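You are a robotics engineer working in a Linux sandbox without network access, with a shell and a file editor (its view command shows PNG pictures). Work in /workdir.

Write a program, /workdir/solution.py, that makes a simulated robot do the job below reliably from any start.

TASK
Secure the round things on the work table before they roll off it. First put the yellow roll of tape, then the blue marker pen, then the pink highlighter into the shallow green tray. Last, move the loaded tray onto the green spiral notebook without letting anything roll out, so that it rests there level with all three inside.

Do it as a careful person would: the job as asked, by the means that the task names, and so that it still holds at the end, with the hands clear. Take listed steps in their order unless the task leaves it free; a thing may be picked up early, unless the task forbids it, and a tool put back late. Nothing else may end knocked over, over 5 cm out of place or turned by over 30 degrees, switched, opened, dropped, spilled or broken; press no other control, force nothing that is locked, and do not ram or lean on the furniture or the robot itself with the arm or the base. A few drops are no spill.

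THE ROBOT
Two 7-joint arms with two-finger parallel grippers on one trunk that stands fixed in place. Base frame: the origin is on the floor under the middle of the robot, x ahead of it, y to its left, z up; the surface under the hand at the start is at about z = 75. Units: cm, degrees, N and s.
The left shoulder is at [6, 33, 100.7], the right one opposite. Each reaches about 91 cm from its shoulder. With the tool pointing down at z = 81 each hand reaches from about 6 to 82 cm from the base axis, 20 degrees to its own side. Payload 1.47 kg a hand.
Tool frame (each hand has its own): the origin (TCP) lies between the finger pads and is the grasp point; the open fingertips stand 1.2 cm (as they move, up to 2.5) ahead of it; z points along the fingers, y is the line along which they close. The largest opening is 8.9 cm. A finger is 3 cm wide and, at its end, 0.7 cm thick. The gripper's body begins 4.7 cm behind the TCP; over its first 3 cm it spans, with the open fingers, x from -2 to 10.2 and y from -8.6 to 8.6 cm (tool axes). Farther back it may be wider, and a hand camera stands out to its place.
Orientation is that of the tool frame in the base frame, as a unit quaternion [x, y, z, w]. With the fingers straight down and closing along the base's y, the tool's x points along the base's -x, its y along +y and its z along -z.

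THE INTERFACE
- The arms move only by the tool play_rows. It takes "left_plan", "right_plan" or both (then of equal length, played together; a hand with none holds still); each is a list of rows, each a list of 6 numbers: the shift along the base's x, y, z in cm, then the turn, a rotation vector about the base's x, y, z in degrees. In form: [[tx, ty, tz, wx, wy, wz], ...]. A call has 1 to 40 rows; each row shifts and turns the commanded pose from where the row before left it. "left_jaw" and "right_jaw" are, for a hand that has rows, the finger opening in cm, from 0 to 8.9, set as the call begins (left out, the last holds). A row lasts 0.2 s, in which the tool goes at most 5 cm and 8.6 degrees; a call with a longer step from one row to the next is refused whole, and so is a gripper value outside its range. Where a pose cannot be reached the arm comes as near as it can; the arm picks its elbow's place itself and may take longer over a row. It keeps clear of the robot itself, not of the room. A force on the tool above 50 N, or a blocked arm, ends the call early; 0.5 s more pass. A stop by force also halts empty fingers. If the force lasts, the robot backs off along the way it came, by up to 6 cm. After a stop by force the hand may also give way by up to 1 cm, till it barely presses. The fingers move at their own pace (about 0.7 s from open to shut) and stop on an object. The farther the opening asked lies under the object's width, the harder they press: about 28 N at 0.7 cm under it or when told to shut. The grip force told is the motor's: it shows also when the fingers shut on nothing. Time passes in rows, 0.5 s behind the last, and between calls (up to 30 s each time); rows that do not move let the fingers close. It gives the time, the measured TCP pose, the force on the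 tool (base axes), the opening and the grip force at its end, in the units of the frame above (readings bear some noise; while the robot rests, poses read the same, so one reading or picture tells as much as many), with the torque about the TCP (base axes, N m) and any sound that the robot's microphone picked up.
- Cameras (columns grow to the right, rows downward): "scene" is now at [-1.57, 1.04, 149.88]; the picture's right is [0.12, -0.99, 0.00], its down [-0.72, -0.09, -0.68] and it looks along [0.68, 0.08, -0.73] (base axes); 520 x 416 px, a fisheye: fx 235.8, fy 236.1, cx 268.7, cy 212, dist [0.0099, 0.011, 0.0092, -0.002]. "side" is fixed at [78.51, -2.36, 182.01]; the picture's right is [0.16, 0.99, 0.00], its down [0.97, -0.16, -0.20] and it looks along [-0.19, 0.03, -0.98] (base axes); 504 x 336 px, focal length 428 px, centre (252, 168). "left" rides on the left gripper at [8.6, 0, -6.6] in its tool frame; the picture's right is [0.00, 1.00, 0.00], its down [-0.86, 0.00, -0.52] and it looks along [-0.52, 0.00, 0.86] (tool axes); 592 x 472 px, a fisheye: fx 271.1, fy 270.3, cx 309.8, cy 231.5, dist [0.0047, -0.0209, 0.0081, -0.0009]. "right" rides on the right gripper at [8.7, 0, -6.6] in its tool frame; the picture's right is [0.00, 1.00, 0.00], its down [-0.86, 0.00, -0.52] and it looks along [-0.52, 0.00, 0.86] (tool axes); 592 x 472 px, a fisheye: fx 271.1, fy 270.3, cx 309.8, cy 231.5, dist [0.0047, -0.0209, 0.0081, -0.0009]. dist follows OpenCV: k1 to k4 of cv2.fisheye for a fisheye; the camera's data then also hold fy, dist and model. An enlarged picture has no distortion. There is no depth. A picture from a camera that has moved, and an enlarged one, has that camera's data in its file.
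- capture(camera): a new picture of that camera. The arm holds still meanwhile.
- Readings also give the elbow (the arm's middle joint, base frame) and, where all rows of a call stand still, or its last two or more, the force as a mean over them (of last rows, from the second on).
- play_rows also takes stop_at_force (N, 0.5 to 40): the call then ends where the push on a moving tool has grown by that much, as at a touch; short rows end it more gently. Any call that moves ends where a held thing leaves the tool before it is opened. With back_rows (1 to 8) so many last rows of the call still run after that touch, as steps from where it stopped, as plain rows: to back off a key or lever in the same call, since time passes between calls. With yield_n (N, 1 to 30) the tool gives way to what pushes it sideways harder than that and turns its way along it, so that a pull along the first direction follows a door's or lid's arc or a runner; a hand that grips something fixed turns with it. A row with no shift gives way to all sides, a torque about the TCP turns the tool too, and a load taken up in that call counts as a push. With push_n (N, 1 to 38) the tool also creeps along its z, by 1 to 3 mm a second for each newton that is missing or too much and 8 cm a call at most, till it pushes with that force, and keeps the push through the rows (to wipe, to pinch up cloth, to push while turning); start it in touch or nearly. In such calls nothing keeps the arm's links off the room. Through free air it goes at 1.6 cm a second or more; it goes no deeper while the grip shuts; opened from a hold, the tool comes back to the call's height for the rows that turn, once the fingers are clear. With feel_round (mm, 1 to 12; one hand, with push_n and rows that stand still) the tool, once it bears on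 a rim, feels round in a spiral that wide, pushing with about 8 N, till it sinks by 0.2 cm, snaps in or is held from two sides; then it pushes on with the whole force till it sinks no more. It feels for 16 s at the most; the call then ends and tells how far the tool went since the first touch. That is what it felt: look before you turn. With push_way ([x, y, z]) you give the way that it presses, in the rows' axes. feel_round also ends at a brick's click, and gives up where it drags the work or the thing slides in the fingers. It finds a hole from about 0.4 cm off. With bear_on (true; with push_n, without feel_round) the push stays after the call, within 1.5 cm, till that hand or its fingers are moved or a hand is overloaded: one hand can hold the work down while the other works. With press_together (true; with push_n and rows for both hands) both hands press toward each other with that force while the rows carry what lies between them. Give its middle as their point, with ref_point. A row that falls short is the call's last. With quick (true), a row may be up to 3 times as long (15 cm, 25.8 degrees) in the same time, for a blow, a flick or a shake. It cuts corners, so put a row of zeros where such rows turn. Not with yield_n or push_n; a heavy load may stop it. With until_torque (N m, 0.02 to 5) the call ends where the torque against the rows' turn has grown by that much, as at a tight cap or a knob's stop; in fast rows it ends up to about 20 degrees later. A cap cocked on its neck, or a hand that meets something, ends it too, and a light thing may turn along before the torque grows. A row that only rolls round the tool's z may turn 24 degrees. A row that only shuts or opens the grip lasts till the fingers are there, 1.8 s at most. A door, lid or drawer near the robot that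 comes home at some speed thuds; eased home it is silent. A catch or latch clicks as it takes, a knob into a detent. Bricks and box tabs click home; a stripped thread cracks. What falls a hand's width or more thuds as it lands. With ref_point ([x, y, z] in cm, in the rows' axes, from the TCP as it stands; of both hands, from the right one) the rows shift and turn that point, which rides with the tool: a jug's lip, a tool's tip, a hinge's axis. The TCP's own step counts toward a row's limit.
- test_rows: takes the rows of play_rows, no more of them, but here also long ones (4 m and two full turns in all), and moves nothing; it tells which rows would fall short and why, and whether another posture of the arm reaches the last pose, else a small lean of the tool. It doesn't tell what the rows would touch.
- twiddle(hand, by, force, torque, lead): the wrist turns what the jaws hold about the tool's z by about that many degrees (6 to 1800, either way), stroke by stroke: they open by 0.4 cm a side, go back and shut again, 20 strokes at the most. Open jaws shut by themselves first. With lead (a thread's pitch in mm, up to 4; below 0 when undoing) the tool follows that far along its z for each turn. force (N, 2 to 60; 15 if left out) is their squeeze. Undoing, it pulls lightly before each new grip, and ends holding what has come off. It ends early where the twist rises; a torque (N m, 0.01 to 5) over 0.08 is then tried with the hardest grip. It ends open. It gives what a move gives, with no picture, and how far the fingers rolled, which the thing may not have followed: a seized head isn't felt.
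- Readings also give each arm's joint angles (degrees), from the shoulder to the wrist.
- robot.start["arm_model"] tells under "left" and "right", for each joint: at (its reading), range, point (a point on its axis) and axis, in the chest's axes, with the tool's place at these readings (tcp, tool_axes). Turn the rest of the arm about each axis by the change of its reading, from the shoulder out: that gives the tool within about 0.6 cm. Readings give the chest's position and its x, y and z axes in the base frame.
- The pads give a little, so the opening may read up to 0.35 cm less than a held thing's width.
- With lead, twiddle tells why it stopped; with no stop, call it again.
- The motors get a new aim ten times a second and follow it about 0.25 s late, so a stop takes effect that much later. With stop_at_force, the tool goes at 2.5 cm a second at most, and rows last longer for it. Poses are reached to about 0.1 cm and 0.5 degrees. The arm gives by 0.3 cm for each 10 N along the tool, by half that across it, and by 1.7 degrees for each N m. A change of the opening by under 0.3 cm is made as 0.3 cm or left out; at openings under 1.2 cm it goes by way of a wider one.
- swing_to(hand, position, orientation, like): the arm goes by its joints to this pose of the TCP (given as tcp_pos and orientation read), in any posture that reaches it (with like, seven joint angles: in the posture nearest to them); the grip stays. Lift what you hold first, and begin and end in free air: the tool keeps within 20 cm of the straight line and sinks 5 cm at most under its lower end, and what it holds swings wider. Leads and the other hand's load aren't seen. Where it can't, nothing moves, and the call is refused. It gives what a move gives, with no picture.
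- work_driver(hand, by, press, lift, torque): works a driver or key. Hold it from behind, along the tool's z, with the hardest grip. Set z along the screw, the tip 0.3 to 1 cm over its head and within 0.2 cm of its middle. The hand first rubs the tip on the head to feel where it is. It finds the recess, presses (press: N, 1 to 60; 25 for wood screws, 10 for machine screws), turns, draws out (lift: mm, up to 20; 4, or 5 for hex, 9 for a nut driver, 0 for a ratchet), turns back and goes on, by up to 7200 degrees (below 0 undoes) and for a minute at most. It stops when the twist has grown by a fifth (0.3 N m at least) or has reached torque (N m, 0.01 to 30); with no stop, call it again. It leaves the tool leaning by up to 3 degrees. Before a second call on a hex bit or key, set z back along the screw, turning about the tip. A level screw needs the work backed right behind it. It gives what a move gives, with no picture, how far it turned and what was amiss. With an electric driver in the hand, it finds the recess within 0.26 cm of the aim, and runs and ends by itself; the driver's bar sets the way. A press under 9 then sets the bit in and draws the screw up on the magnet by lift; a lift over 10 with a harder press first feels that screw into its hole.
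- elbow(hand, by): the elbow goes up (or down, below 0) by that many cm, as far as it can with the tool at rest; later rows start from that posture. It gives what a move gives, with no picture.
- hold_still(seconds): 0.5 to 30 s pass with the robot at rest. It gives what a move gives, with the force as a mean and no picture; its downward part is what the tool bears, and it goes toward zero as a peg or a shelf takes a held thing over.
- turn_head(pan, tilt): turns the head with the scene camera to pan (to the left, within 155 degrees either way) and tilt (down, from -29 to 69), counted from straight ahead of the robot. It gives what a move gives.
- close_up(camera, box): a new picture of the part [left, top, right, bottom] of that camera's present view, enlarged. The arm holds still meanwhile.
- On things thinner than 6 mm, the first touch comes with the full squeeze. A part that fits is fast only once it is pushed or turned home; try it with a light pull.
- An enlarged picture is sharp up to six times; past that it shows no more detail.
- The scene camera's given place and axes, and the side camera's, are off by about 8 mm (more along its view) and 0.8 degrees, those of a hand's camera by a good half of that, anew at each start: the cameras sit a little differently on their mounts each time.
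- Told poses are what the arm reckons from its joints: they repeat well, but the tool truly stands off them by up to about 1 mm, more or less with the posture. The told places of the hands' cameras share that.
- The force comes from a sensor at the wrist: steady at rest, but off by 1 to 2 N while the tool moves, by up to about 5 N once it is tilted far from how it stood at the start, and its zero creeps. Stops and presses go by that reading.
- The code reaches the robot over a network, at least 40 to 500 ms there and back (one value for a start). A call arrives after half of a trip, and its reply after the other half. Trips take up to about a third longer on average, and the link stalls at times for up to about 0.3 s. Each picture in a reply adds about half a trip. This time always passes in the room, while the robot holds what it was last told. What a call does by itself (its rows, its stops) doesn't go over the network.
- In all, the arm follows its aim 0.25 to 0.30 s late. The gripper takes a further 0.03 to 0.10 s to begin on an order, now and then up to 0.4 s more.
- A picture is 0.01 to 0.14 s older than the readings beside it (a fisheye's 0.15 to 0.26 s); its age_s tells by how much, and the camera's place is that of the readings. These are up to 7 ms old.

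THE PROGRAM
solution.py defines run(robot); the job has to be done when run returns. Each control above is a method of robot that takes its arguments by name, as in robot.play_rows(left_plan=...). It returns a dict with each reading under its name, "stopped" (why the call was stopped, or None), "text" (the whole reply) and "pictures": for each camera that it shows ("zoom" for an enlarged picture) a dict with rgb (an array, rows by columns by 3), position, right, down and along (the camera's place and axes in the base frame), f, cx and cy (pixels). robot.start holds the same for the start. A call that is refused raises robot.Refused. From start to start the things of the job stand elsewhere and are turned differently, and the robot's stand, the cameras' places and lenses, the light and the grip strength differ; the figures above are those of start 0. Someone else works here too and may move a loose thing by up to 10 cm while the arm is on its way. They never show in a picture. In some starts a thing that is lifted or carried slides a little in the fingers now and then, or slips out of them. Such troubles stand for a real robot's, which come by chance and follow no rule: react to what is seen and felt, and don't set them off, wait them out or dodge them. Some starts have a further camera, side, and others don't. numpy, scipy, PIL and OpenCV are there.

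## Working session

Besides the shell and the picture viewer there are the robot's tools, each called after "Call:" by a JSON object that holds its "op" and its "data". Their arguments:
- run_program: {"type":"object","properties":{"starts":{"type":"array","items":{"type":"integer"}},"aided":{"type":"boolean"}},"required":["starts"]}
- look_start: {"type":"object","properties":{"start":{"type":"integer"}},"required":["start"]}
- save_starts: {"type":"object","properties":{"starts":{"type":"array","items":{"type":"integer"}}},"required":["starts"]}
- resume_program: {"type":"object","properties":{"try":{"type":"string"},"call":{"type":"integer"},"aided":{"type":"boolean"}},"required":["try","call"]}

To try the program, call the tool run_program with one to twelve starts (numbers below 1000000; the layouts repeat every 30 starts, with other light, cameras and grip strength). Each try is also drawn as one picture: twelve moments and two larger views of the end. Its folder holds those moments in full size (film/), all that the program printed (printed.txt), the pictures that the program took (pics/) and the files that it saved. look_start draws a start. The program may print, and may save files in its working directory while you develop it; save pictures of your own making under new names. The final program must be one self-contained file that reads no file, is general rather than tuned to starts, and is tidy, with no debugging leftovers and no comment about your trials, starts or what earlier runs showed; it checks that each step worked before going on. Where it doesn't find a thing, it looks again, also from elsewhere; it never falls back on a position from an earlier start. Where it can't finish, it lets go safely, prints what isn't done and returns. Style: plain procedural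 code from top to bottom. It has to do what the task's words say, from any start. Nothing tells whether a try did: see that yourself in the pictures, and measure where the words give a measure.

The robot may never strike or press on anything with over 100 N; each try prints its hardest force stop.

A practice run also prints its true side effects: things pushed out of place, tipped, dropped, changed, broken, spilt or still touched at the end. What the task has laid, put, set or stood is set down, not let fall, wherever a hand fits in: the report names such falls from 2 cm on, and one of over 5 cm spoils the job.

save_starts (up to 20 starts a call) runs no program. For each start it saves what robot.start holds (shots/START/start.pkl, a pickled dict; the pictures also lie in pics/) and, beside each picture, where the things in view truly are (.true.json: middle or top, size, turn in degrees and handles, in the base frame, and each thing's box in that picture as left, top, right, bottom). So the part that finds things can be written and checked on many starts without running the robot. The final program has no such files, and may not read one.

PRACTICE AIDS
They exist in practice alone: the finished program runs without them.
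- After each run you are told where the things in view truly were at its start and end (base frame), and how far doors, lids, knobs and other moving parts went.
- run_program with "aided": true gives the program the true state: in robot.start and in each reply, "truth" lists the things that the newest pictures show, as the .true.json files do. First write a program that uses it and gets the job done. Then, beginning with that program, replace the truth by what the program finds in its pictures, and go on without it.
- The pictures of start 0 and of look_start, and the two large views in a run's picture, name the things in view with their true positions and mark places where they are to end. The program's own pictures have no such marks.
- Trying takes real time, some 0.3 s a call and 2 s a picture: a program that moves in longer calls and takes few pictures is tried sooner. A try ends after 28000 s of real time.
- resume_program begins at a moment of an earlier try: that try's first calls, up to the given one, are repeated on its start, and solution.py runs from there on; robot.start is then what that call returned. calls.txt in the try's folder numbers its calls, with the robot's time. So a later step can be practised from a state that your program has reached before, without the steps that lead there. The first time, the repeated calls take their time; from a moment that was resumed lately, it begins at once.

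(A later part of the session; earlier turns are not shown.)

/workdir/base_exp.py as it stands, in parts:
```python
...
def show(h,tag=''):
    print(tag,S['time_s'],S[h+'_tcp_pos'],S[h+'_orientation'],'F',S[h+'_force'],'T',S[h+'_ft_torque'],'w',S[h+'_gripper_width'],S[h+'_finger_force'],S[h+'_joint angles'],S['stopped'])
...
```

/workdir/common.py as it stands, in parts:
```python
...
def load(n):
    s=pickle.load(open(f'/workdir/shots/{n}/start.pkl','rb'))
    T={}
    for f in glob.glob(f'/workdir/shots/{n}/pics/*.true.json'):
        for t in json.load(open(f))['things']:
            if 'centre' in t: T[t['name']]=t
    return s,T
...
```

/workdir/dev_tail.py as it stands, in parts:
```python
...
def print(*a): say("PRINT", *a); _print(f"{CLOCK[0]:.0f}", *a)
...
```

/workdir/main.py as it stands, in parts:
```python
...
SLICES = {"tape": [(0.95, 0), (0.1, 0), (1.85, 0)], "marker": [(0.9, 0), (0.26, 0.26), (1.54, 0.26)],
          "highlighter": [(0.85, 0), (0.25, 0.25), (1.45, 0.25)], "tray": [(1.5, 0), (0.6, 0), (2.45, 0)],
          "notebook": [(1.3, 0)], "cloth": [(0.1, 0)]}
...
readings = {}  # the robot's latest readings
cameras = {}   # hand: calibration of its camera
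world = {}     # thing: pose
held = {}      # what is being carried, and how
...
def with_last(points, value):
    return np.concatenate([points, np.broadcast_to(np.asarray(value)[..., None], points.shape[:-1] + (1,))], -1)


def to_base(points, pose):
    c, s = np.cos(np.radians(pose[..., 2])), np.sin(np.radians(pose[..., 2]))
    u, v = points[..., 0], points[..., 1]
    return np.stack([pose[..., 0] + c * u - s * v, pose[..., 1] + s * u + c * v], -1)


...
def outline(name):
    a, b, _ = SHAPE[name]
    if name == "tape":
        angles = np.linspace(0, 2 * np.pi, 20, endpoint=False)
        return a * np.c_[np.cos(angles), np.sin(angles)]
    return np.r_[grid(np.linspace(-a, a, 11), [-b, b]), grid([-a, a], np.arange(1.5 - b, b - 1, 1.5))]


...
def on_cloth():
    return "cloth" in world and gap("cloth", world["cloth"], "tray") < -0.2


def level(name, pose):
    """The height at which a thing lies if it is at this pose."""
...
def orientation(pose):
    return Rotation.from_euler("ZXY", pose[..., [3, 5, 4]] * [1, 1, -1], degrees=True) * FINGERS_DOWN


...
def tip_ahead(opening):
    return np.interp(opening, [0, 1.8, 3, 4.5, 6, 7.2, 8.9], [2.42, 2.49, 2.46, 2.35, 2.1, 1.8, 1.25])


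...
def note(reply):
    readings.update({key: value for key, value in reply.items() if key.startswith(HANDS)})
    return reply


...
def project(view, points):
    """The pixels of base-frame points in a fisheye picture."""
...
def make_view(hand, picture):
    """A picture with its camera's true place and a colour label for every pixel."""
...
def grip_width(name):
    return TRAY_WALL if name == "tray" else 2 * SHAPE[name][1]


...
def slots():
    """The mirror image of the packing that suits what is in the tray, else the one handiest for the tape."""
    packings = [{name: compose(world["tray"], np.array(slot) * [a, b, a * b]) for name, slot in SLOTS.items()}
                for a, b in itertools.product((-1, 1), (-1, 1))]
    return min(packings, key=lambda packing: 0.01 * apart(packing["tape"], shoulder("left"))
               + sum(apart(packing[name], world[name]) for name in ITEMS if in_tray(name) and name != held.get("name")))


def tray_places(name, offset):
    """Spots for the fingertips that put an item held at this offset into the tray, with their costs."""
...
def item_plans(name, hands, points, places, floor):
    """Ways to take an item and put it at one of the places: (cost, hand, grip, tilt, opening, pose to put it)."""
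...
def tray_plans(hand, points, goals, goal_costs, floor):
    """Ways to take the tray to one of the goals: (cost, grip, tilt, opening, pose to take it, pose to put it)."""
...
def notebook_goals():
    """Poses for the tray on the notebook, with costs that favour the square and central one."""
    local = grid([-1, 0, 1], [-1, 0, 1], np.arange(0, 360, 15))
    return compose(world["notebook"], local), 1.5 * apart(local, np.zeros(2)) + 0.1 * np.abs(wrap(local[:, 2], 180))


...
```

```bash
cd /workdir && sed -n 680,1000p main.py; echo ------; cat dev_tail.py; echo -----; cat common.py
```

```text
            move(robot, hand, home + 3.3 * UP, step=1.6, turn=4)
        except (Trouble, robot.Refused):
            pass
        if readings[hand + "_gripper_width"] > held["least_width"]:
            lower(robot, hand, home[2])
        release(robot)
    for hand in HANDS:
        rise(robot, hand)


# ---------------------------------------------------------------- an item into the tray

def slots():
    """The mirror image of the packing that suits what is in the tray, else the one handiest for the tape."""
    packings = [{name: compose(world["tray"], np.array(slot) * [a, b, a * b]) for name, slot in SLOTS.items()}
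                for a, b in itertools.product((-1, 1), (-1, 1))]
    return min(packings, key=lambda packing: 0.01 * apart(packing["tape"], shoulder("left"))
               + sum(apart(packing[name], world[name]) for name in ITEMS if in_tray(name) and name != held.get("name")))


def tray_places(name, offset):
    """Spots for the fingertips that put an item held at this offset into the tray, with their costs."""
    turns = np.arange(-90, 90, 15 if name == "tape" else 5)
    poses = compose(world["tray"], grid(np.arange(-6.3, 6.4, 0.3), np.arange(-5.1, 5.2, 0.3), turns))
    poses = poses[distance(to_base(outline(name), poses[:, None]), world["tray"], TRAY_INSIDE).max(1) < -0.1]
    poses = np.r_[poses, poses + [0, 0, 180]]
    spots = compose(poses, relative(np.zeros(3), offset))
    body = to_base(outline(name), poses[:, None])
    points = np.concatenate([body, to_base(finger_outline(grip_width(name) + 0.3), spots[:, None])], 1)
    room, room_later, packing = -distance(points, world["tray"], TRAY_INSIDE).max(1), 1.0, slots()
    for other in ITEMS:
        if other != name and in_tray(other):
            room = np.minimum(room, distance(points, world[other], SHAPE[other]).min(1))
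        elif other != name:
            room_later = np.minimum(room_later, distance(body, packing[other], SHAPE[other]).min(1))
    astray = apart(poses, packing[name]) + (name != "tape") * np.abs(wrap(poses[:, 2] - packing[name][2], 180)) / 10
    costs = np.where(room > 0, 3 * np.maximum(0.7 - room, 0) + 0.5 * (1 - room_later) + 0.15 * astray, np.inf)
    best = costs.argsort()[:3000]
    return spots[best], costs[best]


def table_places(name, offset, hand, views):
    """Spots on the bare table, handy for the other hand, for an item that this one cannot take to the tray."""
    points = obstacles(views, np.array([55, 0]), 40, 1.0, [name])
    centres = grid(np.arange(40, 72, 2), np.arange(-30, 31, 2))
    room = np.minimum(apart(centres[:, None], points).min(1), distance(centres, world["tray"], SHAPE["tray"]))
    costs = 2 * np.maximum(SHAPE[name][0] + 3 - room, 0) + 0.05 * apart(centres, shoulder(OTHER[hand]))
    poses = np.concatenate([with_last(centres, yaw) for yaw in (0, 180)])
    return compose(poses, relative(np.zeros(3), offset)), np.tile(costs, 2)


def placings(hand, name, places, floor, tilt):
    """The best hand pose for each lean of the wrist and each way round, as (cost, pose), cheapest first."""
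    spots, costs = places
    options = []
    for roll in (0,) if name == "tape" else (0, -10, 10, -20, 20):
        poses = unwind(hand, tool_poses(spots, floor + TIP_GAP, tilt, roll, grip_width(name)))
        total = costs + strain(hand, poses)
        if held:
            total += 0.02 * apart(poses, hand_pose(hand)) + np.abs(poses[:, 3:] - hand_pose(hand)[3:]) @ [1e-3, 0, 3e-3]
        for half in (np.cos(np.radians(poses[:, 3] - poses[total.argmin(), 3])) > 0) == [[True], [False]]:
            if np.isfinite(total[half]).any():
                options.append((total[half].min(), poses[half][total[half].argmin()]))
    return sorted(options, key=lambda option: option[0])


def item_plans(name, hands, points, places, floor):
    """Ways to take an item and put it at one of the places: (cost, hand, grip, tilt, opening, pose to put it)."""
    grips, openings, costs = grip_options(name, points)
    plans = []
    for hand, tilt in itertools.product(hands, (0, 10, 20, 30, 40)):
        total = costs + strain(hand, grip_pose(name, grips, tilt))
        options = placings(hand, name, places, floor, tilt) if np.isfinite(total.min()) else []
        for i, (cost, pose) in itertools.product(total.argsort()[:3], options[:2]):
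            if np.isfinite(total[i]):
                plans.append((total[i] + cost, hand, grips[i], tilt, openings[i], pose))
    return sorted(plans, key=lambda plan: plan[0])


def take_item(robot, hand, name, places, floor):
    view = look_over(robot, hand, name)
    points = obstacles([view], world[name], 8, 0.25, [name])
    for _, _, grip, tilt, opening, place in item_plans(name, [hand], points, places, floor)[:20]:
        pick = grip_pose(name, grip, tilt)
        if reachable(robot, hand, [pick + CARRY * UP, pick, pick + CARRY * UP, place + CARRY * UP, place]):
            take(robot, hand, name, grip, tilt, opening)
            return tilt
    raise Trouble(f"the {hand} hand cannot reach the {name}")


def carry_item(robot, places, floor, tilt):
    """Carry the held item to just above the best of the places; gives the pose that puts it down."""
    hand, name = held["hand"], held["name"]
    for _, pose in placings(hand, name, places, floor, tilt):
        if reachable(robot, hand, [pose + 3.2 * UP, pose]):
            move(robot, hand, pose + 3.2 * UP, step=2.5, turn=6)
            return pose
    raise Trouble(f"there is no place within reach for the {name}")


def pass_item(robot, name):
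    """Lay an item where the other hand can take it."""
    hand = min(HANDS, key=lambda hand: apart(world[name], shoulder(hand)))
    views = survey(robot)
    tilt = take_item(robot, hand, name, table_places(name, np.zeros(3), hand, views), TABLE)
    set_down(robot, carry_item(robot, table_places(name, held["offset"], hand, views), TABLE, tilt))


def put_item(robot, name):
    places, floor = tray_places(name, np.zeros(3)), level("tray", world["tray"]) + TRAY_FLOOR
    plans = item_plans(name, HANDS, np.empty((0, 2)), places, floor)
    if not plans:
        pass_item(robot, name)
        return
    hand = plans[0][1]
    tilt = take_item(robot, hand, name, places, floor)
    seen_from = None
    for _ in range(5):
        pose = carry_item(robot, tray_places(name, held["offset"]), floor, tilt)
        if seen_from is not None and np.abs(pose - seen_from) @ [1, 1, 0, 0.1, 0, 0.1] < 3:
            set_down(robot, pose)
            return
        view, seen_from = look(robot, hand), pose
        track("tray", view)
        expected = compose(tip_spot(hand), held["offset"])
        found, right, wrong = fit(name, view, expected)
        if right > 0.2 and wrong < 0.4 * right:
            held["offset"] = relative(found, tip_spot(hand))
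    raise Trouble(f"the {name} does not settle over the tray")


# ---------------------------------------------------------------- the tray onto the notebook

def tray_plans(hand, points, goals, goal_costs, floor):
    """Ways to take the tray to one of the goals: (cost, grip, tilt, opening, pose to take it, pose to put it)."""
    grips, openings, costs = grip_options("tray", points)
    plans = []
    for tilt in (-10, 0, 10, 20, 30):
        picks = unwind(hand, grip_pose("tray", grips, tilt))
        taking = costs + strain(hand, picks)
        if hand == "left":
            taking += 0.4 * np.maximum(9 - room_between(picks, hand_pose("right")), 0)
        for i in np.flatnonzero(np.isfinite(taking)):
            poses = unwind(hand, tool_poses(compose(goals, grips[i]), floor + TRAY_FLOOR + TIP_GAP, tilt, 0, TRAY_WALL))
            total = taking[i] + goal_costs + strain(hand, poses) + 0.001 * np.abs(poses[:, 3] - picks[i, 3])
            if np.isfinite(total.min()):
                plans.append((total.min(), grips[i], tilt, openings[i], picks[i], poses[total.argmin()]))
    return sorted(plans, key=lambda plan: plan[0])


def take_tray(robot, hand, points, goals, goal_costs, floor):
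    """Lift the tray by a wall; gives the pose that puts it down at the goal."""
    for _, grip, tilt, opening, pick, place in tray_plans(hand, points, goals, goal_costs, floor)[:25]:
        if reachable(robot, hand, [pick + 9 * UP * (hand == "left") + CARRY * UP, pick, pick + 3.3 * UP,
                                   place + 2.5 * UP, place]):
            take(robot, hand, "tray", grip, tilt, opening)
            return place
    raise Trouble(f"the {hand} hand cannot reach the tray")


def carry_tray(robot, pose, step):
    hand = held["hand"]
    centre = np.r_[compose(tip_spot(hand), held["offset"])[:2], hand_pose(hand)[2]]
    pivot = orientation(hand_pose(hand)).inv().apply(centre - hand_pose(hand)[:3])
    move(robot, hand, pose, step=step, turn=4, pivot=pivot)


def notebook_goals():
    """Poses for the tray on the notebook, with costs that favour the square and central one."""
    local = grid([-1, 0, 1], [-1, 0, 1], np.arange(0, 360, 15))
    return compose(world["notebook"], local), 1.5 * apart(local, np.zeros(2)) + 0.1 * np.abs(wrap(local[:, 2], 180))


def move_tray(robot):
    floor = TABLE + NOTEBOOK_TOP
    if gap("tray", world["tray"], "notebook") > 0:
        look_over(robot, "right", "notebook")
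    view = look_over(robot, "right", "tray")
    points = obstacles([view], world["tray"], 13, 0.25, ["tray"])
    place = take_tray(robot, "right", points, *notebook_goals(), floor)
    for _ in range(3):
        carry_tray(robot, place + 2.2 * UP, 1.6)
        travel(robot, "left", outlook("left"))
        measured = world["notebook"]
        if track("notebook", look(robot, "left")) < 3:
            world["notebook"] = measured
            set_down(robot, place)
            return
        goals, costs = notebook_goals()
        spots = compose(goals, relative(np.zeros(3), held["offset"]))
        poses = unwind("right", tool_poses(spots, floor + TRAY_FLOOR + TIP_GAP, place[4], 0, TRAY_WALL))
        costs = costs + strain("right", poses) + 0.002 * np.abs(poses[:, 3] - place[3])
        if not np.isfinite(costs.min()):
            break
        place = poses[costs.argmin()]
        park(robot, "left")
    raise Trouble("the notebook has moved away")


def clear_goals(views):
    """Poses for the tray on the bare table, well off the cloth, with their costs."""
    away = np.degrees(np.arctan2(*(world["tray"] - world["cloth"])[1::-1]))
    lengths, angles = grid(np.arange(4, 26), away + np.arange(-45, 46, 9)).T
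    shifts = lengths[:, None] * np.c_[np.cos(np.radians(angles)), np.sin(np.radians(angles))]
    goals = world["tray"] + with_last(shifts, 0)
    points = obstacles(views, world["tray"], 36, 1.0, ["tray", *ITEMS])
    points = points[distance(points, world["tray"], SHAPE["tray"]) > 2]
    crowded = np.maximum(1.5 - distance(points, goals[:, None], SHAPE["tray"]), 0).sum(1)
    off_cloth = distance(to_base(outline("cloth"), world["cloth"]), goals[:, None], SHAPE["tray"]).min(1)
    return goals, 0.2 * crowded + 1.5 * np.maximum(7 - off_cloth, 0) + 0.1 * lengths - 0.04 * shifts[:, 1]


def pin_cloth(robot):
    """Hold the cloth down with the right hand's fingertips, leaning away from the tray."""
    opening, options = 2.5, []
    centres = to_base(grid(np.arange(-5, 6), np.arange(-5, 6)), world["cloth"])
    for tilt, twist in itertools.product((0, 10, 20, 30, 40), (-30, 0, 30)):
        spots = with_last(centres, bearing("right", centres) + twist)
        fingers = to_base(finger_outline(opening), spots[:, None])
        usable = ((distance(fingers, world["cloth"], SHAPE["cloth"]).max(1) < -1)
                  & (distance(fingers, world["tray"], SHAPE["tray"]).min(1) > 1.5))
        poses = tool_poses(spots, TABLE, tilt, 0, opening)
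        balls = hand_balls(poses)
        room = np.hypot(np.maximum(distance(balls, world["tray"], SHAPE["tray"]), 0),
                        np.maximum(balls[..., 2] - TABLE - TRAY_RIM - 3.3, 0)) - HAND_BALLS[:, 3]
        costs = (strain("right", poses) + 0.01 * tilt + 2 * np.maximum(1 - room.min(1), 0)
                 + 0.15 * apart(spots, world["cloth"]) - 0.1 * apart(poses[:, :2] + balls[:, -1, :2], 2 * world["tray"]) / 2)
        costs = np.where(usable, costs, np.inf)
        options.append((costs.min(), poses[costs.argmin()]))
    for cost, pose in sorted(options, key=lambda option: option[0]):
        if np.isfinite(cost) and reachable(robot, "right", [pose + CARRY * UP, pose]):
            move(robot, "right", pose + CARRY * UP, jaw=opening)
            if lower(robot, "right", pose[2]) > 1:
                raise Trouble("the fingers met something above the cloth")
            play(robot, "right", np.zeros((6, 6)), push_n=16, push_way=[0, 0, -1], bear_on=True)
            return
    raise Trouble("the cloth is out of reach")


def free_tray(robot):
    """Draw the tray off the cloth, which would cling to it, while the cloth is held in its place."""
    goals, costs = clear_goals(survey(robot))
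    view = look_over(robot, "right", "tray")
    for name in ("cloth", *ITEMS):
        locate(name, [view], world[name], 5)
    points = obstacles([view], world["tray"], 13, 0.25, ["tray"])
    pin_cloth(robot)
    move(robot, "left", np.r_[world["tray"][:2] + [-8, 18], TABLE + 18, 0, 0, 0])
    place = take_tray(robot, "left", points, goals, costs, TABLE)
    onward = np.r_[(place - held["home"])[:2] / apart(place, held["home"]), 0, 0, 0, 0]
    for extra in (0, 2, 4):
        carry_tray(robot, place + extra * onward + 3 * UP, 0.8)
        pull = note(robot.hold_still(seconds=0.5))["left_force"]
        if np.hypot(*pull[:2]) < 3:
            rise(robot, "right")
            carry_tray(robot, place + 3 * UP, 0.8)
            set_down(robot, place)
            return
    raise Trouble("the cloth does not come off the tray")


# ---------------------------------------------------------------- the job

def steps_left():
    if not all(name in world for name in ("tray", "notebook", *ITEMS)):
        return [*ITEMS, "tray"]
    return [name for name in ITEMS if not in_tray(name)] + ([] if on_notebook() else ["tray"])


def run(robot):
    for record in (readings, cameras, world, held, bumps):
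        record.clear()
    note(robot.start)
    lost, done, mishaps = True, False, 0
    for _ in range(30):
        try:
            if len(cameras) < len(HANDS):
                for hand in HANDS:
                    swing(robot, hand, outlook(hand))
                for hand in HANDS:
                    calibrate(robot, hand)
            if lost:
                let_go(robot)
                survey(robot)
                lost = False
            inspect_tray(robot)
            steps = steps_left()
            done = not steps
            if done:
                break
            if steps[0] in ITEMS:
                put_item(robot, steps[0])
            elif on_cloth():
                free_tray(robot)
            else:
                move_tray(robot)
        except (Trouble, robot.Refused) as trouble:
            print(f"Looking again: {trouble}.")
            lost, mishaps = True, mishaps + 1
            if mishaps > 12:
                break
    try:
        let_go(robot)
        for hand in sorted(HANDS, key=lambda hand: SIDE[hand] * hand_pose(hand)[1]):
            park(robot, hand)
    except (Trouble, robot.Refused) as trouble:
        print(f"The hands are not parked: {trouble}.")
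    if done:
        print("Done: the tray rests on the notebook with the tape, the marker and the highlighter in it.")
    else:
        print("Not done:", ", ".join(f"the {name} is not in the tray" if name in ITEMS else "the tray is not on the notebook"
                                     for name in steps_left()) or "the result could not be checked")
------

# ================= development harness
import pickle, sys, time, traceback
np.set_printoptions(precision=2, suppress=True, linewidth=200)
NAMES = {"insulating tape": "tape", "marker pen": "marker", "highlighter": "highlighter", "small tray": "tray", "notebook": "notebook", "screen cloth": "cloth"}
TRUE, LOG, DETAIL, CLOCK, WORST = {}, [], [], [0.0], {}
def say(*a): DETAIL.append(f"{CLOCK[0]:.0f} " + " ".join(str(x) for x in a))
_note, _make_view, _locate, _run, _lower, _reach, _print = note, make_view, locate, run, lower, reachable, print
def print(*a): say("PRINT", *a); _print(f"{CLOCK[0]:.0f}", *a)
def note(r):
    CLOCK[0] = r.get("time_s", CLOCK[0])
    for t in r.get("truth") or []:
        if t["name"] in NAMES and "centre" in t: TRUE[NAMES[t["name"]]] = t
    if r.get("stopped") and "as was asked" not in r["stopped"]: say("STOPPED", r["stopped"][:100])
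    return _note(r)
def make_view(hand, picture):
    v = _make_view(hand, picture); f = sys._getframe(2)
    tag = f.f_code.co_name + " " + str(f.f_locals.get("name", ""))
    if f.f_code.co_name == "<listcomp>": tag = "survey"
    LOG.append(dict(tag=tag, hand=hand, t=CLOCK[0], pic=dict(picture, rgb=cv2.imencode(".png", picture["rgb"])[1]), readings=dict(readings), cameras=dict(cameras), world=dict(world), held=dict(held), truth=dict(TRUE)))
    say("view", len(LOG) - 1, tag, hand)
    return v
def locate(name, views, centre, reach):
    ok = _locate(name, views, centre, reach); t = TRUE.get(name); e = ""
    if ok and t and name != "cloth":
        e = world[name] - [*t["centre"][:2], t.get("yaw", 0) + 90 * (name == "notebook")]; e[2] = 0 if name == "tape" else wrap(e[2], 180)
        kind = "far" if len(views) > 1 or views[0]["position"][2] > 115 else "near"
        WORST[kind] = max(WORST.get(kind, (0,)), (round(float(np.hypot(*e[:2])), 2), name, len(LOG) - 1))
    say("  locate", name, ok, world.get(name), "err", e)
    return ok
def lower(robot, hand, z):
    e = _lower(robot, hand, z); say("  lower", hand, round(e, 2), hand_pose(hand), readings[hand + "_gripper_width"]); return e
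def reachable(robot, hand, poses):
    ok = _reach(robot, hand, poses)
    if not ok: say("  unreachable", hand, poses[1], poses[-1])
    return ok
for _n in ("put_item", "pass_item", "free_tray", "move_tray", "take", "survey", "swing"):
    def _w(f, n):
        def g(robot, *a): say(n.upper(), *a); return f(robot, *a)
        return g
    globals()[_n] = _w(globals()[_n], _n)
def run(robot):
    try:
        _run(robot)
    finally:
        _print(WORST, {h: c["error"] for h, c in cameras.items()})
        pickle.dump(LOG, open("log.pkl", "wb")); open("detail.txt", "w").write("\n".join(DETAIL) + "\n")
-----
import pickle, json, glob, numpy as np, cv2
def load(n):
    s=pickle.load(open(f'/workdir/shots/{n}/start.pkl','rb'))
    T={}
    for f in glob.glob(f'/workdir/shots/{n}/pics/*.true.json'):
        for t in json.load(open(f))['things']:
            if 'centre' in t: T[t['name']]=t
    return s,T
def project(p,P):
    P=np.asarray(P,float)-np.asarray(p['position'])
    x=P@np.asarray(p['right']);y=P@np.asarray(p['down']);z=P@np.asarray(p['along'])
    if p.get('model')=='fisheye':
        r=np.hypot(x,y)+1e-9;th=np.arctan2(r,z);k=p['dist'];t2=th*th
        d=th*(1+t2*(k[0]+t2*(k[1]+t2*(k[2]+t2*k[3]))))
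        return np.stack([p['cx']+p['f']*d*x/r,p['cy']+p['fy']*d*y/r],-1)
    return np.stack([p['cx']+p['f']*x/z,p['cy']+p['f']*y/z],-1)
def top(p,z=75,x0=28,x1=110,y0=-62,y1=70,res=4):
    X,Y=np.meshgrid(np.arange(x1,x0,-1/res),np.arange(y1,y0,-1/res),indexing='ij')
    uv=project(p,np.stack([X,Y,np.full_like(X,z)],-1)).astype(np.float32)
    return cv2.remap(p['rgb'],uv[...,0],uv[...,1],cv2.INTER_LINEAR)
```

```bash
cd /workdir && cat main.py dev_tail.py > solution.py && cat > off1.py <<'EOF'
import time, numpy as np, main as m, common, resource
np.set_printoptions(precision=2, suppress=True, linewidth=200)
NAMES = {"insulating tape": "tape", "marker pen": "marker", "highlighter": "highlighter", "small tray": "tray", "notebook": "notebook", "screen cloth": "cloth"}
for n in range(30):
    s,T=common.load(n)
    m.world.clear(); m.held.clear(); m.note(s)
    for k,v in NAMES.items():
        if k in T: m.world[v]=np.array([*T[k]['centre'][:2],T[k].get('yaw',0)+90*(v=='notebook')],float)
    out=[]
    t0=time.time()
    for name in m.ITEMS:
        if name not in m.world: out.append(name+' unseen'); continue
        places=m.tray_places(name,np.zeros(3)); 
        plans=m.item_plans(name,m.HANDS,np.empty((0,2)),places,75.5)
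        if not plans: out.append(name+' NO PLAN'); m.world[name]=m.slots()[name]; continue
        c,h,g,tilt,op,pose=plans[0]
        out.append(f"{name[:2]} {h[0]} c{c:.1f} t{tilt} r{pose[5]:.0f}")
        tips=pose[:3]+m.orientation(pose).apply([0,0,m.tip_ahead(m.grip_width(name))])
        m.world[name]=np.array([tips[0],tips[1],pose[3]])
    if 'notebook' in m.world:
        pl=m.tray_plans('right',np.empty((0,2)),*m.notebook_goals(),76.3)
        out.append(f"tray c{pl[0][0]:.1f} g{pl[0][1]} t{pl[0][2]}" if pl else 'tray NO PLAN')
    print(n,' | '.join(out),f"{time.time()-t0:.1f}s", 'cloth' if m.on_cloth() else '')
print(resource.getrusage(resource.RUSAGE_SELF).ru_maxrss/1e3,'MB')
EOF
python3 off1.py
```

```text
0 ta l c0.4 t0 r0 | ma l c0.8 t0 r-20 | hi r c0.2 t0 r0 | tray c0.5 g[  0.    6.8 180. ] t0 1.9s 
1 ta l c0.3 t0 r0 | ma l c0.2 t0 r0 | hi r c0.1 t0 r0 | tray c0.5 g[  0.   -6.8 180. ] t0 2.1s 
2 ta l c0.3 t0 r0 | ma l c0.4 t0 r0 | hi l c0.2 t0 r0 | tray c0.3 g[  1.    6.8 180. ] t0 2.1s cloth
3 ta l c0.3 t0 r0 | ma l c0.2 t0 r0 | hi l c0.2 t0 r0 | tray c0.3 g[  0.    6.8 180. ] t0 2.4s 
4 ta l c0.3 t0 r0 | ma l c0.1 t0 r0 | hi r c0.2 t0 r0 | tray c0.3 g[ 0.  -6.8  0. ] t0 2.1s 
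5 ta l c0.7 t10 r0 | ma r c0.2 t0 r0 | hi r c0.3 t10 r0 | tray c1.5 g[  1.    6.8 180. ] t30 2.1s 
6 ta l c0.3 t0 r0 | ma l c0.2 t0 r0 | hi r c0.3 t10 r0 | tray c0.3 g[  0.    6.8 180. ] t0 1.7s 
7 ta l c0.3 t0 r0 | ma l c0.2 t0 r0 | hi r c0.2 t0 r0 | tray c0.8 g[  0.   -6.8 180. ] t20 2.3s 
8 ta l c0.3 t0 r0 | ma l c0.6 t0 r-10 | hi r c0.3 t10 r0 | tray c0.5 g[ 0.  -6.8  0. ] t0 2.1s cloth
9 ta l c0.5 t10 r0 | ma l c0.9 t30 r0 | hi r c0.5 t10 r0 | tray c0.3 g[  0.    6.8 180. ] t0 2.2s cloth
10 ta l c0.3 t0 r0 | ma l c0.1 t0 r0 | hi r c0.1 t0 r0 | tray c0.5 g[  0.    6.8 180. ] t0 2.6s 
11 ta r c0.3 t0 r0 | ma l c0.1 t0 r0 | hi r c0.2 t0 r0 | tray c0.4 g[  0.   -6.8 180. ] t0 2.3s 
12 ta l c0.5 t0 r0 | ma l c0.8 t0 r20 | hi r c0.3 t0 r0 | tray c0.7 g[0.  6.8 0. ] t0 1.7s 
13 ta l c0.3 t0 r0 | ma l c0.4 t0 r0 | hi r c0.1 t0 r0 | tray c0.4 g[  0.   -6.8 180. ] t0 2.2s 
14 ta l c0.4 t0 r0 | ma l c0.8 t0 r20 | hi r c0.5 t10 r0 | tray c0.6 g[  0.   -6.8 180. ] t10 2.4s 
15 ta l c0.3 t0 r0 | ma l c0.5 t0 r10 | hi r c0.3 t0 r0 | tray c1.1 g[  0.   -6.8 180. ] t0 2.5s 
16 ta l c0.3 t0 r0 | ma l c0.6 t0 r-10 | hi l c0.2 t0 r0 | tray c0.3 g[  0.   -6.8 180. ] t0 2.4s cloth
17 ta l c0.3 t0 r0 | ma l c0.2 t0 r0 | hi r c0.2 t0 r0 | tray c0.6 g[0.  6.8 0. ] t0 2.3s cloth
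18 ta l c0.3 t0 r0 | ma l c0.2 t0 r0 | hi r c0.2 t0 r0 | tray c0.4 g[  0.    6.8 180. ] t0 2.3s cloth
19 ta l c0.3 t0 r0 | ma l c0.6 t20 r0 | hi r c0.3 t0 r0 | tray c0.3 g[0.  6.8 0. ] t0 2.3s cloth
20 ta l c0.4 t0 r0 | ma l c0.3 t0 r0 | hi r c0.1 t0 r0 | tray c0.5 g[  0.   -6.8 180. ] t10 2.4s 
21 ta l c0.5 t0 r0 | ma l c1.0 t0 r20 | hi r c0.3 t0 r0 | tray c0.5 g[  0.   -6.8 180. ] t0 2.4s cloth
22 ta l c0.3 t0 r0 | ma l c0.8 t0 r20 | hi r c0.1 t0 r0 | tray c0.4 g[0.  6.8 0. ] t0 2.3s cloth
23 ta l c0.3 t0 r0 | ma l c0.3 t0 r0 | hi r c0.2 t0 r0 | tray c0.3 g[ 0.  -6.8  0. ] t0 2.2s cloth
24 ta l c0.3 t0 r0 | ma l c0.7 t20 r0 | hi r c0.7 t0 r0 | tray c0.4 g[-1.   6.8  0. ] t0 2.5s cloth
25 ta l c0.3 t0 r0 | ma l c0.3 t0 r0 | hi r c0.1 t0 r0 | tray c1.2 g[ 0.  -6.8  0. ] t20 2.2s cloth
26 ta l c0.3 t0 r0 | ma l c0.2 t0 r0 | hi l c0.2 t0 r0 | tray c0.4 g[ 0.  -6.8  0. ] t0 2.6s 
27 ta l c0.3 t0 r0 | ma l c0.2 t0 r0 | hi r c0.1 t0 r0 | tray c0.5 g[  0.   -6.8 180. ] t0 2.2s 
28 ta r c0.3 t0 r0 | ma l c0.7 t10 r0 | hi r c0.7 t10 r0 | tray c0.4 g[  0.    6.8 180. ] t0 2.3s cloth
29 ta l c0.3 t0 r0 | ma l c0.6 t0 r0 | hi l c0.3 t0 r0 | tray c1.7 g[  1.   -6.8 180. ] t20 2.2s 
203.84 MB
```

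Call:
{"op": "run_program", "data": {"starts": [3,0], "aided": true}}

```text
start 3: the program ran to its end; ended at 209 s after 109 calls; force stops 0; side effects: none; picture: runs/013_start3/film.png
truly, at the start (base frame, cm): insulating tape middle [39.8, 17.8, 75.9], turned -39.0 degrees; small tray top [52.5, 0.0, 75.4], turned 156.0 degrees; marker pen middle [51.4, 40.2, 75.9], turned 122.0 degrees; highlighter middle [40.7, -22.4, 75.8], turned -103.0 degrees; small tray middle [52.5, 0.0, 76.2], turned 156.0 degrees; notebook middle [65.5, -37.6, 75.6], turned 59.0 degrees; screen cloth middle [71.7, -8.8, 75.1], its own corners [[77.2, 0.7, 75.1], [63.2, -3.3, 75.1], [66.5, -17.4, 75.1], [80.4, -13.5, 75.1]], 100% lying open; lamp head middle [90.5, -6.6, 100.7], turned to -0.4 degrees (shut -20.0, open 50.0); blue phone middle [70.0, 15.0, 75.4], turned 4.0 degrees; gadget drawer middle [53.7, -10.5, 62.3], slid to 0.0 (shut 0.0, open 32.8); wooden phone stand middle [97.5, -23.1, 80.9], turned -100.0 degrees; table phone plug middle [72.5, 28.5, 75.3], turned -87.0 degrees
truly, at the end (base frame, cm): insulating tape middle [63.1, -34.0, 77.6], turned -53.0 degrees; small tray top [65.7, -37.4, 76.7], turned 150.0 degrees; marker pen middle [64.2, -40.2, 77.6], turned 160.0 degrees; highlighter middle [69.9, -37.5, 77.5], turned 5.0 degrees; small tray middle [65.7, -37.4, 77.5], turned 150.0 degrees; notebook middle [65.5, -37.6, 75.6], turned 59.0 degrees; power bank middle [71.8, 50.3, 76.5], turned -100.0 degrees; white charger middle [73.0, 37.8, 76.3], turned -95.0 degrees; table wide usb plug middle [77.5, 37.4, 76.4], turned -95.0 degrees; table phone plug middle [72.5, 28.5, 75.3], turned -87.0 degrees
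truly, parts that move: lamp head turns from -20 (shut) to 50 (open) degrees: -0.4 at the start, -0.4 to -0.4 on the way, -0.4 at the end; gadget drawer slides from 0 (shut) to 328 (open) mm: 0 at the start, 0 to 0 on the way, 0 at the end; lamp button slides from 0 (shut) to 2 (open) mm: -0 at the start, -0 to -0 on the way, -0 at the end; blue phone power key slides from 0 (shut) to 1 (open) mm: -0 at the start, -0 to -0 on the way, -0 at the end; power bank button slides from 0 (shut) to 1 (open) mm: -0 at the start, -0 to -0 on the way, -0 at the end; stationery drawer slides from 0 (shut) to 328 (open) mm: 0 at the start, 0 to 0 on the way, 0 at the end; fan button slides from 0 (shut) to 2 (open) mm: -0 at the start, -0 to -0 on the way, -0 at the end
188 Looking again: the tray is not where it was.
209 Done: the tray rests on the notebook with the tape, the marker and the highlighter in it.
{'far': (1.2, 'notebook', 18), 'near': (1.72, 'tray', 5)} {'left': array([-0.09,  0.24,  0.12]), 'right': array([ 0.36, -0.12,  0.  ])}

start 0: the program ran to its end; ended at 881 s after 423 calls; force stops 0; side effects: screen cloth was pushed out of place; picture: runs/013_start0/film.png
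truly, at the start (base frame, cm): insulating tape middle [58.9, 20.7, 75.9], turned -136.0 degrees; small tray top [66.0, -8.2, 75.5], turned -155.0 degrees; marker pen middle [64.7, 36.1, 75.9], turned -4.0 degrees; highlighter middle [58.9, -28.0, 75.8], turned 27.0 degrees; small tray middle [66.0, -8.2, 76.3], turned -155.0 degrees; notebook middle [76.3, -36.3, 75.6], turned 15.0 degrees; blue phone middle [75.0, 15.0, 75.4], turned 4.0 degrees
truly, at the end (base frame, cm): insulating tape middle [74.7, -42.0, 77.8], turned -106.0 degrees; small tray top [76.7, -36.3, 76.9], turned -74.0 degrees; marker pen middle [82.4, -37.6, 77.8], turned 108.0 degrees; highlighter middle [76.1, -33.8, 77.7], turned 131.0 degrees; small tray middle [76.6, -36.3, 77.7], turned -74.0 degrees; notebook middle [76.3, -36.3, 75.6], turned 15.0 degrees; power bank middle [76.8, 50.3, 76.5], turned -100.0 degrees; screen cloth middle [78.5, -38.3, 76.4], its own corners [[72.0, -46.7, 76.3], [85.4, -43.2, 76.4], [82.6, -31.1, 76.3], [71.4, -32.3, 76.3]], 87% lying open; white charger middle [78.0, 37.8, 76.3], turned -95.0 degrees
truly, parts that move: lamp head turns from -20 (shut) to 50 (open) degrees: -0.4 at the start, -0.4 to -0.4 on the way, -0.4 at the end; gadget drawer slides from 0 (shut) to 328 (open) mm: 0 at the start, 0 to 0 on the way, 0 at the end; lamp button slides from 0 (shut) to 2 (open) mm: -0 at the start, -0 to -0 on the way, -0 at the end; blue phone power key slides from 0 (shut) to 1 (open) mm: -0 at the start, -0 to -0 on the way, -0 at the end; power bank button slides from 0 (shut) to 1 (open) mm: -0 at the start, -0 to -0 on the way, -0 at the end; stationery drawer slides from 0 (shut) to 328 (open) mm: 0 at the start, 0 to 0 on the way, 0 at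 the end; fan rotor turns from 0 (shut) to 360 (open) degrees: 0 at the start, 0 to 0 on the way, 0 at the end
171 Looking again: the notebook is not where it was.
222 Looking again: the tray slipped out of the fingers.
273 Looking again: the notebook is not where it was.
332 Looking again: the notebook is not where it was.
391 Looking again: the notebook is not where it was.
449 Looking again: the notebook is not where it was.
510 Looking again: the notebook is not where it was.
567 Looking again: the notebook is not where it was.
627 Looking again: the notebook is not where it was.
687 Looking again: the notebook is not where it was.
747 Looking again: the notebook is not where it was.
804 Looking again: the notebook is not where it was.
881 Done: the tray rests on the notebook with the tape, the marker and the highlighter in it.
{'far': (1.08, 'tray', 82), 'near': (0.79, 'highlighter', 102)} {'left': array([-0.51, -0.09,  0.51]), 'right': array([0.06, 0.  , 0.27])}
```

```bash
cd /workdir && cat runs/013_start3/detail.txt | cut -c1-170; echo; head -120 runs/013_start0/detail.txt | cut -c1-170 | grep -v "locate \(tape\|marker\|highl\)"
cat > show.py <<'EOF'
import sys, pickle, cv2, numpy as np, main as m
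PAL=np.array([(128,128,128),(0,0,0),(255,220,0),(255,80,180),(0,60,255),(255,255,255),(150,255,200),(0,150,0),(120,200,255),(150,100,50)],np.uint8)
def restore(e):
    m.readings.clear(); m.readings.update(e['readings']); m.cameras.clear(); m.cameras.update(e['cameras'])
    m.world.clear(); m.world.update(e['world']); m.held.clear(); m.held.update(e['held'])
    pic=dict(e['pic'],rgb=cv2.imdecode(e['pic']['rgb'],1))
    return m.make_view(e['hand'],pic)
def log(run): return pickle.load(open(f'/workdir/runs/{run}/log.pkl','rb'))
def panel(e,i):
    v=restore(e); rgb=v['rgb'].copy()
    for name,p in m.world.items():
        pts=m.project(v,m.with_last(m.to_base(m.outline(name),p),m.level(name,p)+m.SLICES[name][0][0]))
        for q in pts: cv2.circle(rgb,(int(q[0]),int(q[1])),1,(255,0,0),-1)
    cv2.putText(rgb,f"{i} {e['tag']} {e['hand']}",(5,20),0,0.6,(255,255,0),2)
    return np.hstack([rgb,PAL[v['labels']]])
if __name__=='__main__':
    L=log(sys.argv[1]); ims=[panel(L[int(i)],i) for i in sys.argv[2:]]
    im=np.vstack(ims)
    cv2.imwrite('/workdir/v/show.png',im[...,::-1])
EOF
```

```text
0 SWING left [ 59.  25. 118.   0.  13.   0.]
4 SWING right [ 59. -25. 118.   0.  13.   0.]
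16 SURVEY
16 view 0 survey  left
16 view 1 survey  right
16   locate notebook True [ 65.86 -37.12 149.39] err [0.36 0.48 0.39]
16   locate tray True [ 52.8    0.21 155.84] err [ 0.3   0.21 -0.16]
16   locate tape True [39.99 18.16  0.  ] err [0.19 0.36 0.  ]
16   locate marker True [ 51.47  40.77 121.  ] err [ 0.07  0.57 -1.  ]
16   locate highlighter True [ 40.96 -22.26  76.57] err [ 0.26  0.14 -0.43]
16   locate cloth True [71.86 -8.55 13.44] err 
27 view 2 look_over tray left
27   locate tray True [ 52.75  -0.   155.67] err [ 0.25 -0.   -0.33]
27   locate cloth True [72.08 -8.78 16.01] err 
27 PUT_ITEM tape
30 view 3 look_over tape left
30   locate tape True [39.9  17.93  0.  ] err [0.1  0.13 0.  ]
30 TAKE left tape [  0.   0. 340.] 0 8.0
33 view 4 take tape left
33   locate tape True [39.8  17.94  0.  ] err [0.   0.14 0.  ]
40   lower left 0.11 [ 39.87  17.94  76.65 -20.15   0.15  -0.21] 8.0
47 view 5 put_item tape left
47   locate tray True [ 54.06  -0.71 155.34] err [ 1.56 -0.71 -0.66]
54   lower left 0.01 [ 49.59   3.08  77.86 -29.43  -0.11  -0.03] 6.04
61 view 6 look_over tray left
61   locate tray True [ 52.66   0.06 155.61] err [ 0.16  0.06 -0.39]
61   locate tape True [49.78  3.26 -9.01] err [0.18 0.16 0.  ]
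61   locate cloth True [71.66 -8.75 16.31] err 
61 PUT_ITEM marker
66 view 7 look_over marker left
66   locate marker True [ 51.32  40.21 120.94] err [-0.08  0.01 -1.06]
66 TAKE left marker [  0.   0. 180.] 0 3.64
70 view 8 take marker left
70   locate marker True [ 51.28  40.34 120.98] err [-0.12  0.14 -1.02]
76   lower left 0.1 [ 51.26  40.33  77.51 -58.92  -0.     0.  ] 3.69
86 view 9 put_item marker left
86   locate tray True [ 52.51   0.02 155.82] err [ 0.01  0.02 -0.18]
92   lower left 0.05 [ 51.11  -2.98  78.34 -13.33  -0.13   0.1 ] 1.67
100 view 10 look_over tray left
100   locate tray True [ 52.63   0.07 155.62] err [ 0.13  0.07 -0.38]
100   locate tape True [49.75  3.28 -9.  ] err [0.15 0.18 0.  ]
100   locate marker True [ 51.42  -2.95 165.89] err [ 0.12 -0.05 -1.11]
100   locate cloth True [71.95 -8.67 16.66] err 
100 PUT_ITEM highlighter
104 view 11 look_over highlighter left
104   locate highlighter True [ 40.71 -22.54  76.2 ] err [ 0.01 -0.14 -0.8 ]
104 TAKE left highlighter [  0.   0. 180.] 0 3.5
108 view 12 take highlighter left
108   locate highlighter True [ 40.8  -22.34  76.1 ] err [ 0.1   0.06 -0.9 ]
114   lower left 0.14 [  40.82  -22.36   77.56 -103.65    0.02   -0.16] 3.48
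124 view 13 put_item highlighter left
124   locate tray True [ 52.44   0.06 155.56] err [-0.06  0.06 -0.44]
132   lower left -0.05 [56.67  0.28 78.24 11.14  0.09 -0.24] 1.56
139 view 14 look_over tray left
139   locate tray True [ 52.64   0.1  155.62] err [ 0.14  0.1  -0.38]
139   locate tape True [49.77  3.29 -9.  ] err [0.17 0.19 0.  ]
139   locate marker True [ 51.41  -2.89 166.01] err [ 0.11  0.01 -0.99]
139   locate highlighter True [ 57.17   0.47 190.88] err [ 0.37  0.17 -0.12]
139   locate cloth True [71.97 -8.62 16.6 ] err 
139 MOVE_TRAY
146 view 15 look_over notebook right
146   locate notebook True [ 65.78 -37.4  149.34] err [0.28 0.2  0.34]
150 view 16 look_over tray right
150   locate tray True [ 52.42   0.02 155.87] err [-0.08  0.02 -0.13]
150 TAKE right tray [  0.    6.8 180. ] 0 1.7999999999999998
154 view 17 take tray right
154   locate tray True [ 52.53  -0.02 156.02] err [ 0.03 -0.02  0.02]
160   lower right -0.06 [ 49.77  -6.26  77.93 -24.49  -0.07   0.34] 1.77
174 view 18 move_tray  left
174   locate notebook True [ 65.06 -36.49 148.36] err [-0.44  1.11 -0.64]
178   lower right -0.15 [ 62.27 -43.34  79.39 -30.49  -0.06   0.22] 0.4
188 view 19 look_over tray right
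188   locate tray False [ 65.69 -37.42 149.91] err 
188 PRINT Looking again: the tray is not where it was.
188 SURVEY
193 view 20 survey  left
193 view 21 survey  right
193   locate notebook True [ 65.14 -36.58 148.5 ] err [-0.36  1.02 -0.5 ]
193   locate tray True [ 65.84 -36.92 149.05] err [ 0.14  0.48 -0.95]
193   locate tape True [ 63.32 -33.87 -15.57] err [0.22 0.13 0.  ]
193   locate marker True [ 64.32 -40.   159.74] err [ 0.12  0.2  -0.26]
193   locate highlighter True [ 70.6  -37.28 184.53] err [ 0.7   0.22 -0.47]
193   locate cloth True [71.68 -8.51 13.18] err 
205 view 22 look_over tray right
205   locate tray True [ 65.75 -37.37 149.29] err [ 0.05  0.03 -0.71]
205   locate tape True [ 63.24 -34.04 -15.34] err [ 0.14 -0.04  0.  ]
205   locate marker True [ 64.23 -40.16 159.88] err [ 0.03  0.04 -0.12]
205   locate highlighter True [ 70.27 -37.45 184.77] err [ 0.37  0.05 -0.23]
205   locate notebook False [ 65.14 -36.58 148.5 ] err 
209 PRINT Done: the tray rests on the notebook with the tape, the marker and the highlighter in it.

0 SWING left [ 59.  25. 118.   0.  13.   0.]
4 SWING right [ 59. -25. 118.   0.  13.   0.]
15 SURVEY
15 view 0 survey  left
15 view 1 survey  right
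15   locate notebook True [ 76.59 -35.98 106.05] err [0.29 0.32 1.05]
15   locate tray True [65.83 -8.19 25.17] err [-0.17  0.01  0.17]
15   locate cloth False None err 
26 view 2 look_over tray right
26   locate tray True [65.98 -8.16 25.17] err [-0.02  0.04  0.17]
26   locate cloth False None err 
26 PUT_ITEM tape
32 view 3 look_over tape left
32 TAKE left tape [  0.   0. 350.] 0 8.0
35 view 4 take tape left
41   lower left 0.04 [58.99 20.68 76.58 -9.98 -0.    0.  ] 7.99
50 view 5 put_item tape left
50   locate tray True [65.91 -8.36 24.88] err [-0.09 -0.16 -0.12]
56   lower left -0.06 [ 60.45  -7.98  77.79 -59.9    0.2    0.11] 6.17
63 view 6 look_over tray left
63   locate tray True [65.82 -8.49 25.05] err [ 0.02 -0.19  0.05]
63   locate cloth False None err 
63 PUT_ITEM marker
67 view 7 look_over marker left
67 TAKE left marker [0. 0. 0.] 0 3.64
70 view 8 take marker left
76   lower left 0.05 [64.71 36.07 77.46 -3.9  -0.    0.11] 3.63
86 view 9 put_item marker left
86   locate tray True [65.72 -8.53 26.52] err [-0.08 -0.23  1.52]
94   lower left -0.4 [ 66.97 -10.97  78.29  37.35  -0.23 -20.1 ] 1.65
102 view 10 look_over tray left
102   locate tray True [65.62 -8.29 25.26] err [ 0.02 -0.29  0.26]
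102   locate cloth False None err 
102 PUT_ITEM highlighter
110 view 11 look_over highlighter right
110 TAKE right highlighter [0. 0. 0.] 0 3.5
112 view 12 take highlighter right
119   lower right -0.03 [ 58.99 -28.    77.39  27.66  -0.08   0.14] 3.56
127 view 13 put_item highlighter right
127   locate tray True [65.56 -8.21 26.28] err [-0.04 -0.21  1.28]
134   lower right -0.12 [67.59 -5.29 78.17 56.21  0.26 -0.01] 1.55
142 view 14 look_over tray right
142   locate tray True [65.59 -8.04 25.89] err [-0.01 -0.04  0.89]
142   locate cloth False None err 
142 MOVE_TRAY
145 view 15 look_over notebook right
145   locate notebook True [ 76.67 -36.21 106.02] err [0.37 0.09 1.02]
148 view 16 look_over tray right
148   locate tray True [65.6  -8.03 25.79] err [ 0.   -0.03  0.79]
148 TAKE right tray [0.  6.8 0. ] 0 1.7999999999999998
150 view 17 take tray right
150   locate tray True [65.69 -8.05 25.65] err [ 0.09 -0.05  0.65]
157   lower right -0.11 [62.75 -1.99 77.88 25.77  0.2  -0.16] 1.85
171 view 18 move_tray  left
171   locate notebook False [ 76.67 -36.21 106.02] err 
171 PRINT Looking again: the notebook is not where it was.
183   lower right 0.12 [62.95 -1.86 78.18 25.18 -0.61 -0.1 ] 0.4
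188 SURVEY
190 view 19 survey  left
190 view 20 survey  right
190   locate notebook True [ 76.56 -35.94 105.95] err [0.26 0.36 0.95]
190   locate tray True [66.33 -8.75 25.43] err [ 0.53 -0.75  0.43]
190   locate cloth False None err 
202 view 21 look_over tray right
202   locate tray True [65.73 -7.96 25.79] err [-0.07  0.04  0.79]
202   locate cloth False None err 
202 MOVE_TRAY
205 view 22 look_over notebook right
205   locate notebook True [ 76.62 -36.2  106.05] err [0.32 0.1  1.05]
208 view 23 look_over tray right
208   locate tray True [65.75 -7.97 25.85] err [-0.05  0.03  0.85]
208 TAKE right tray [-1.   6.8  0. ] 0 1.7999999999999998
211 view 24 take tray right
211   locate tray True [65.92 -8.14 25.79] err [ 0.12 -0.14  0.79]
217   lower right 0.0 [62.18 -2.46 77.99 25.88  0.06 -0.25] 1.85
222 STOPPED stopped in row 7 (right hand): the held thing left the tool; the commanded pose is now the measured 
222 PRINT Looking again: the tray slipped out of the fingers.
228 SURVEY
233 view 25 survey  left
233 view 26 survey  right
233   locate notebook True [ 76.64 -35.98 105.91] err [0.34 0.32 0.91]
233   locate tray True [66.57 -8.82 25.72] err [ 0.57 -0.72  0.72]
233   locate cloth False None err 
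244 view 27 look_over tray right
244   locate tray True [65.91 -8.1  26.65] err [-0.09 -0.    1.65]
244   locate cloth False None err 
244 MOVE_TRAY
248 view 28 look_over notebook right
248   locate notebook True [ 76.64 -36.1  105.91] err [0.34 0.2  0.91]
251 view 29 look_over tray right
251   locate tray True [65.99 -8.2  26.29] err [-0.01 -0.1   1.29]
251 TAKE right tray [-1.   6.8  0. ] 0 1.7999999999999998
253 view 30 take tray right
```

```bash
cd /workdir && python3 show.py 013_start3 5 18 19 && cp v/show.png v/show_a.png && python3 show.py 013_start0 1 2 18
```

```text
(no output)
```

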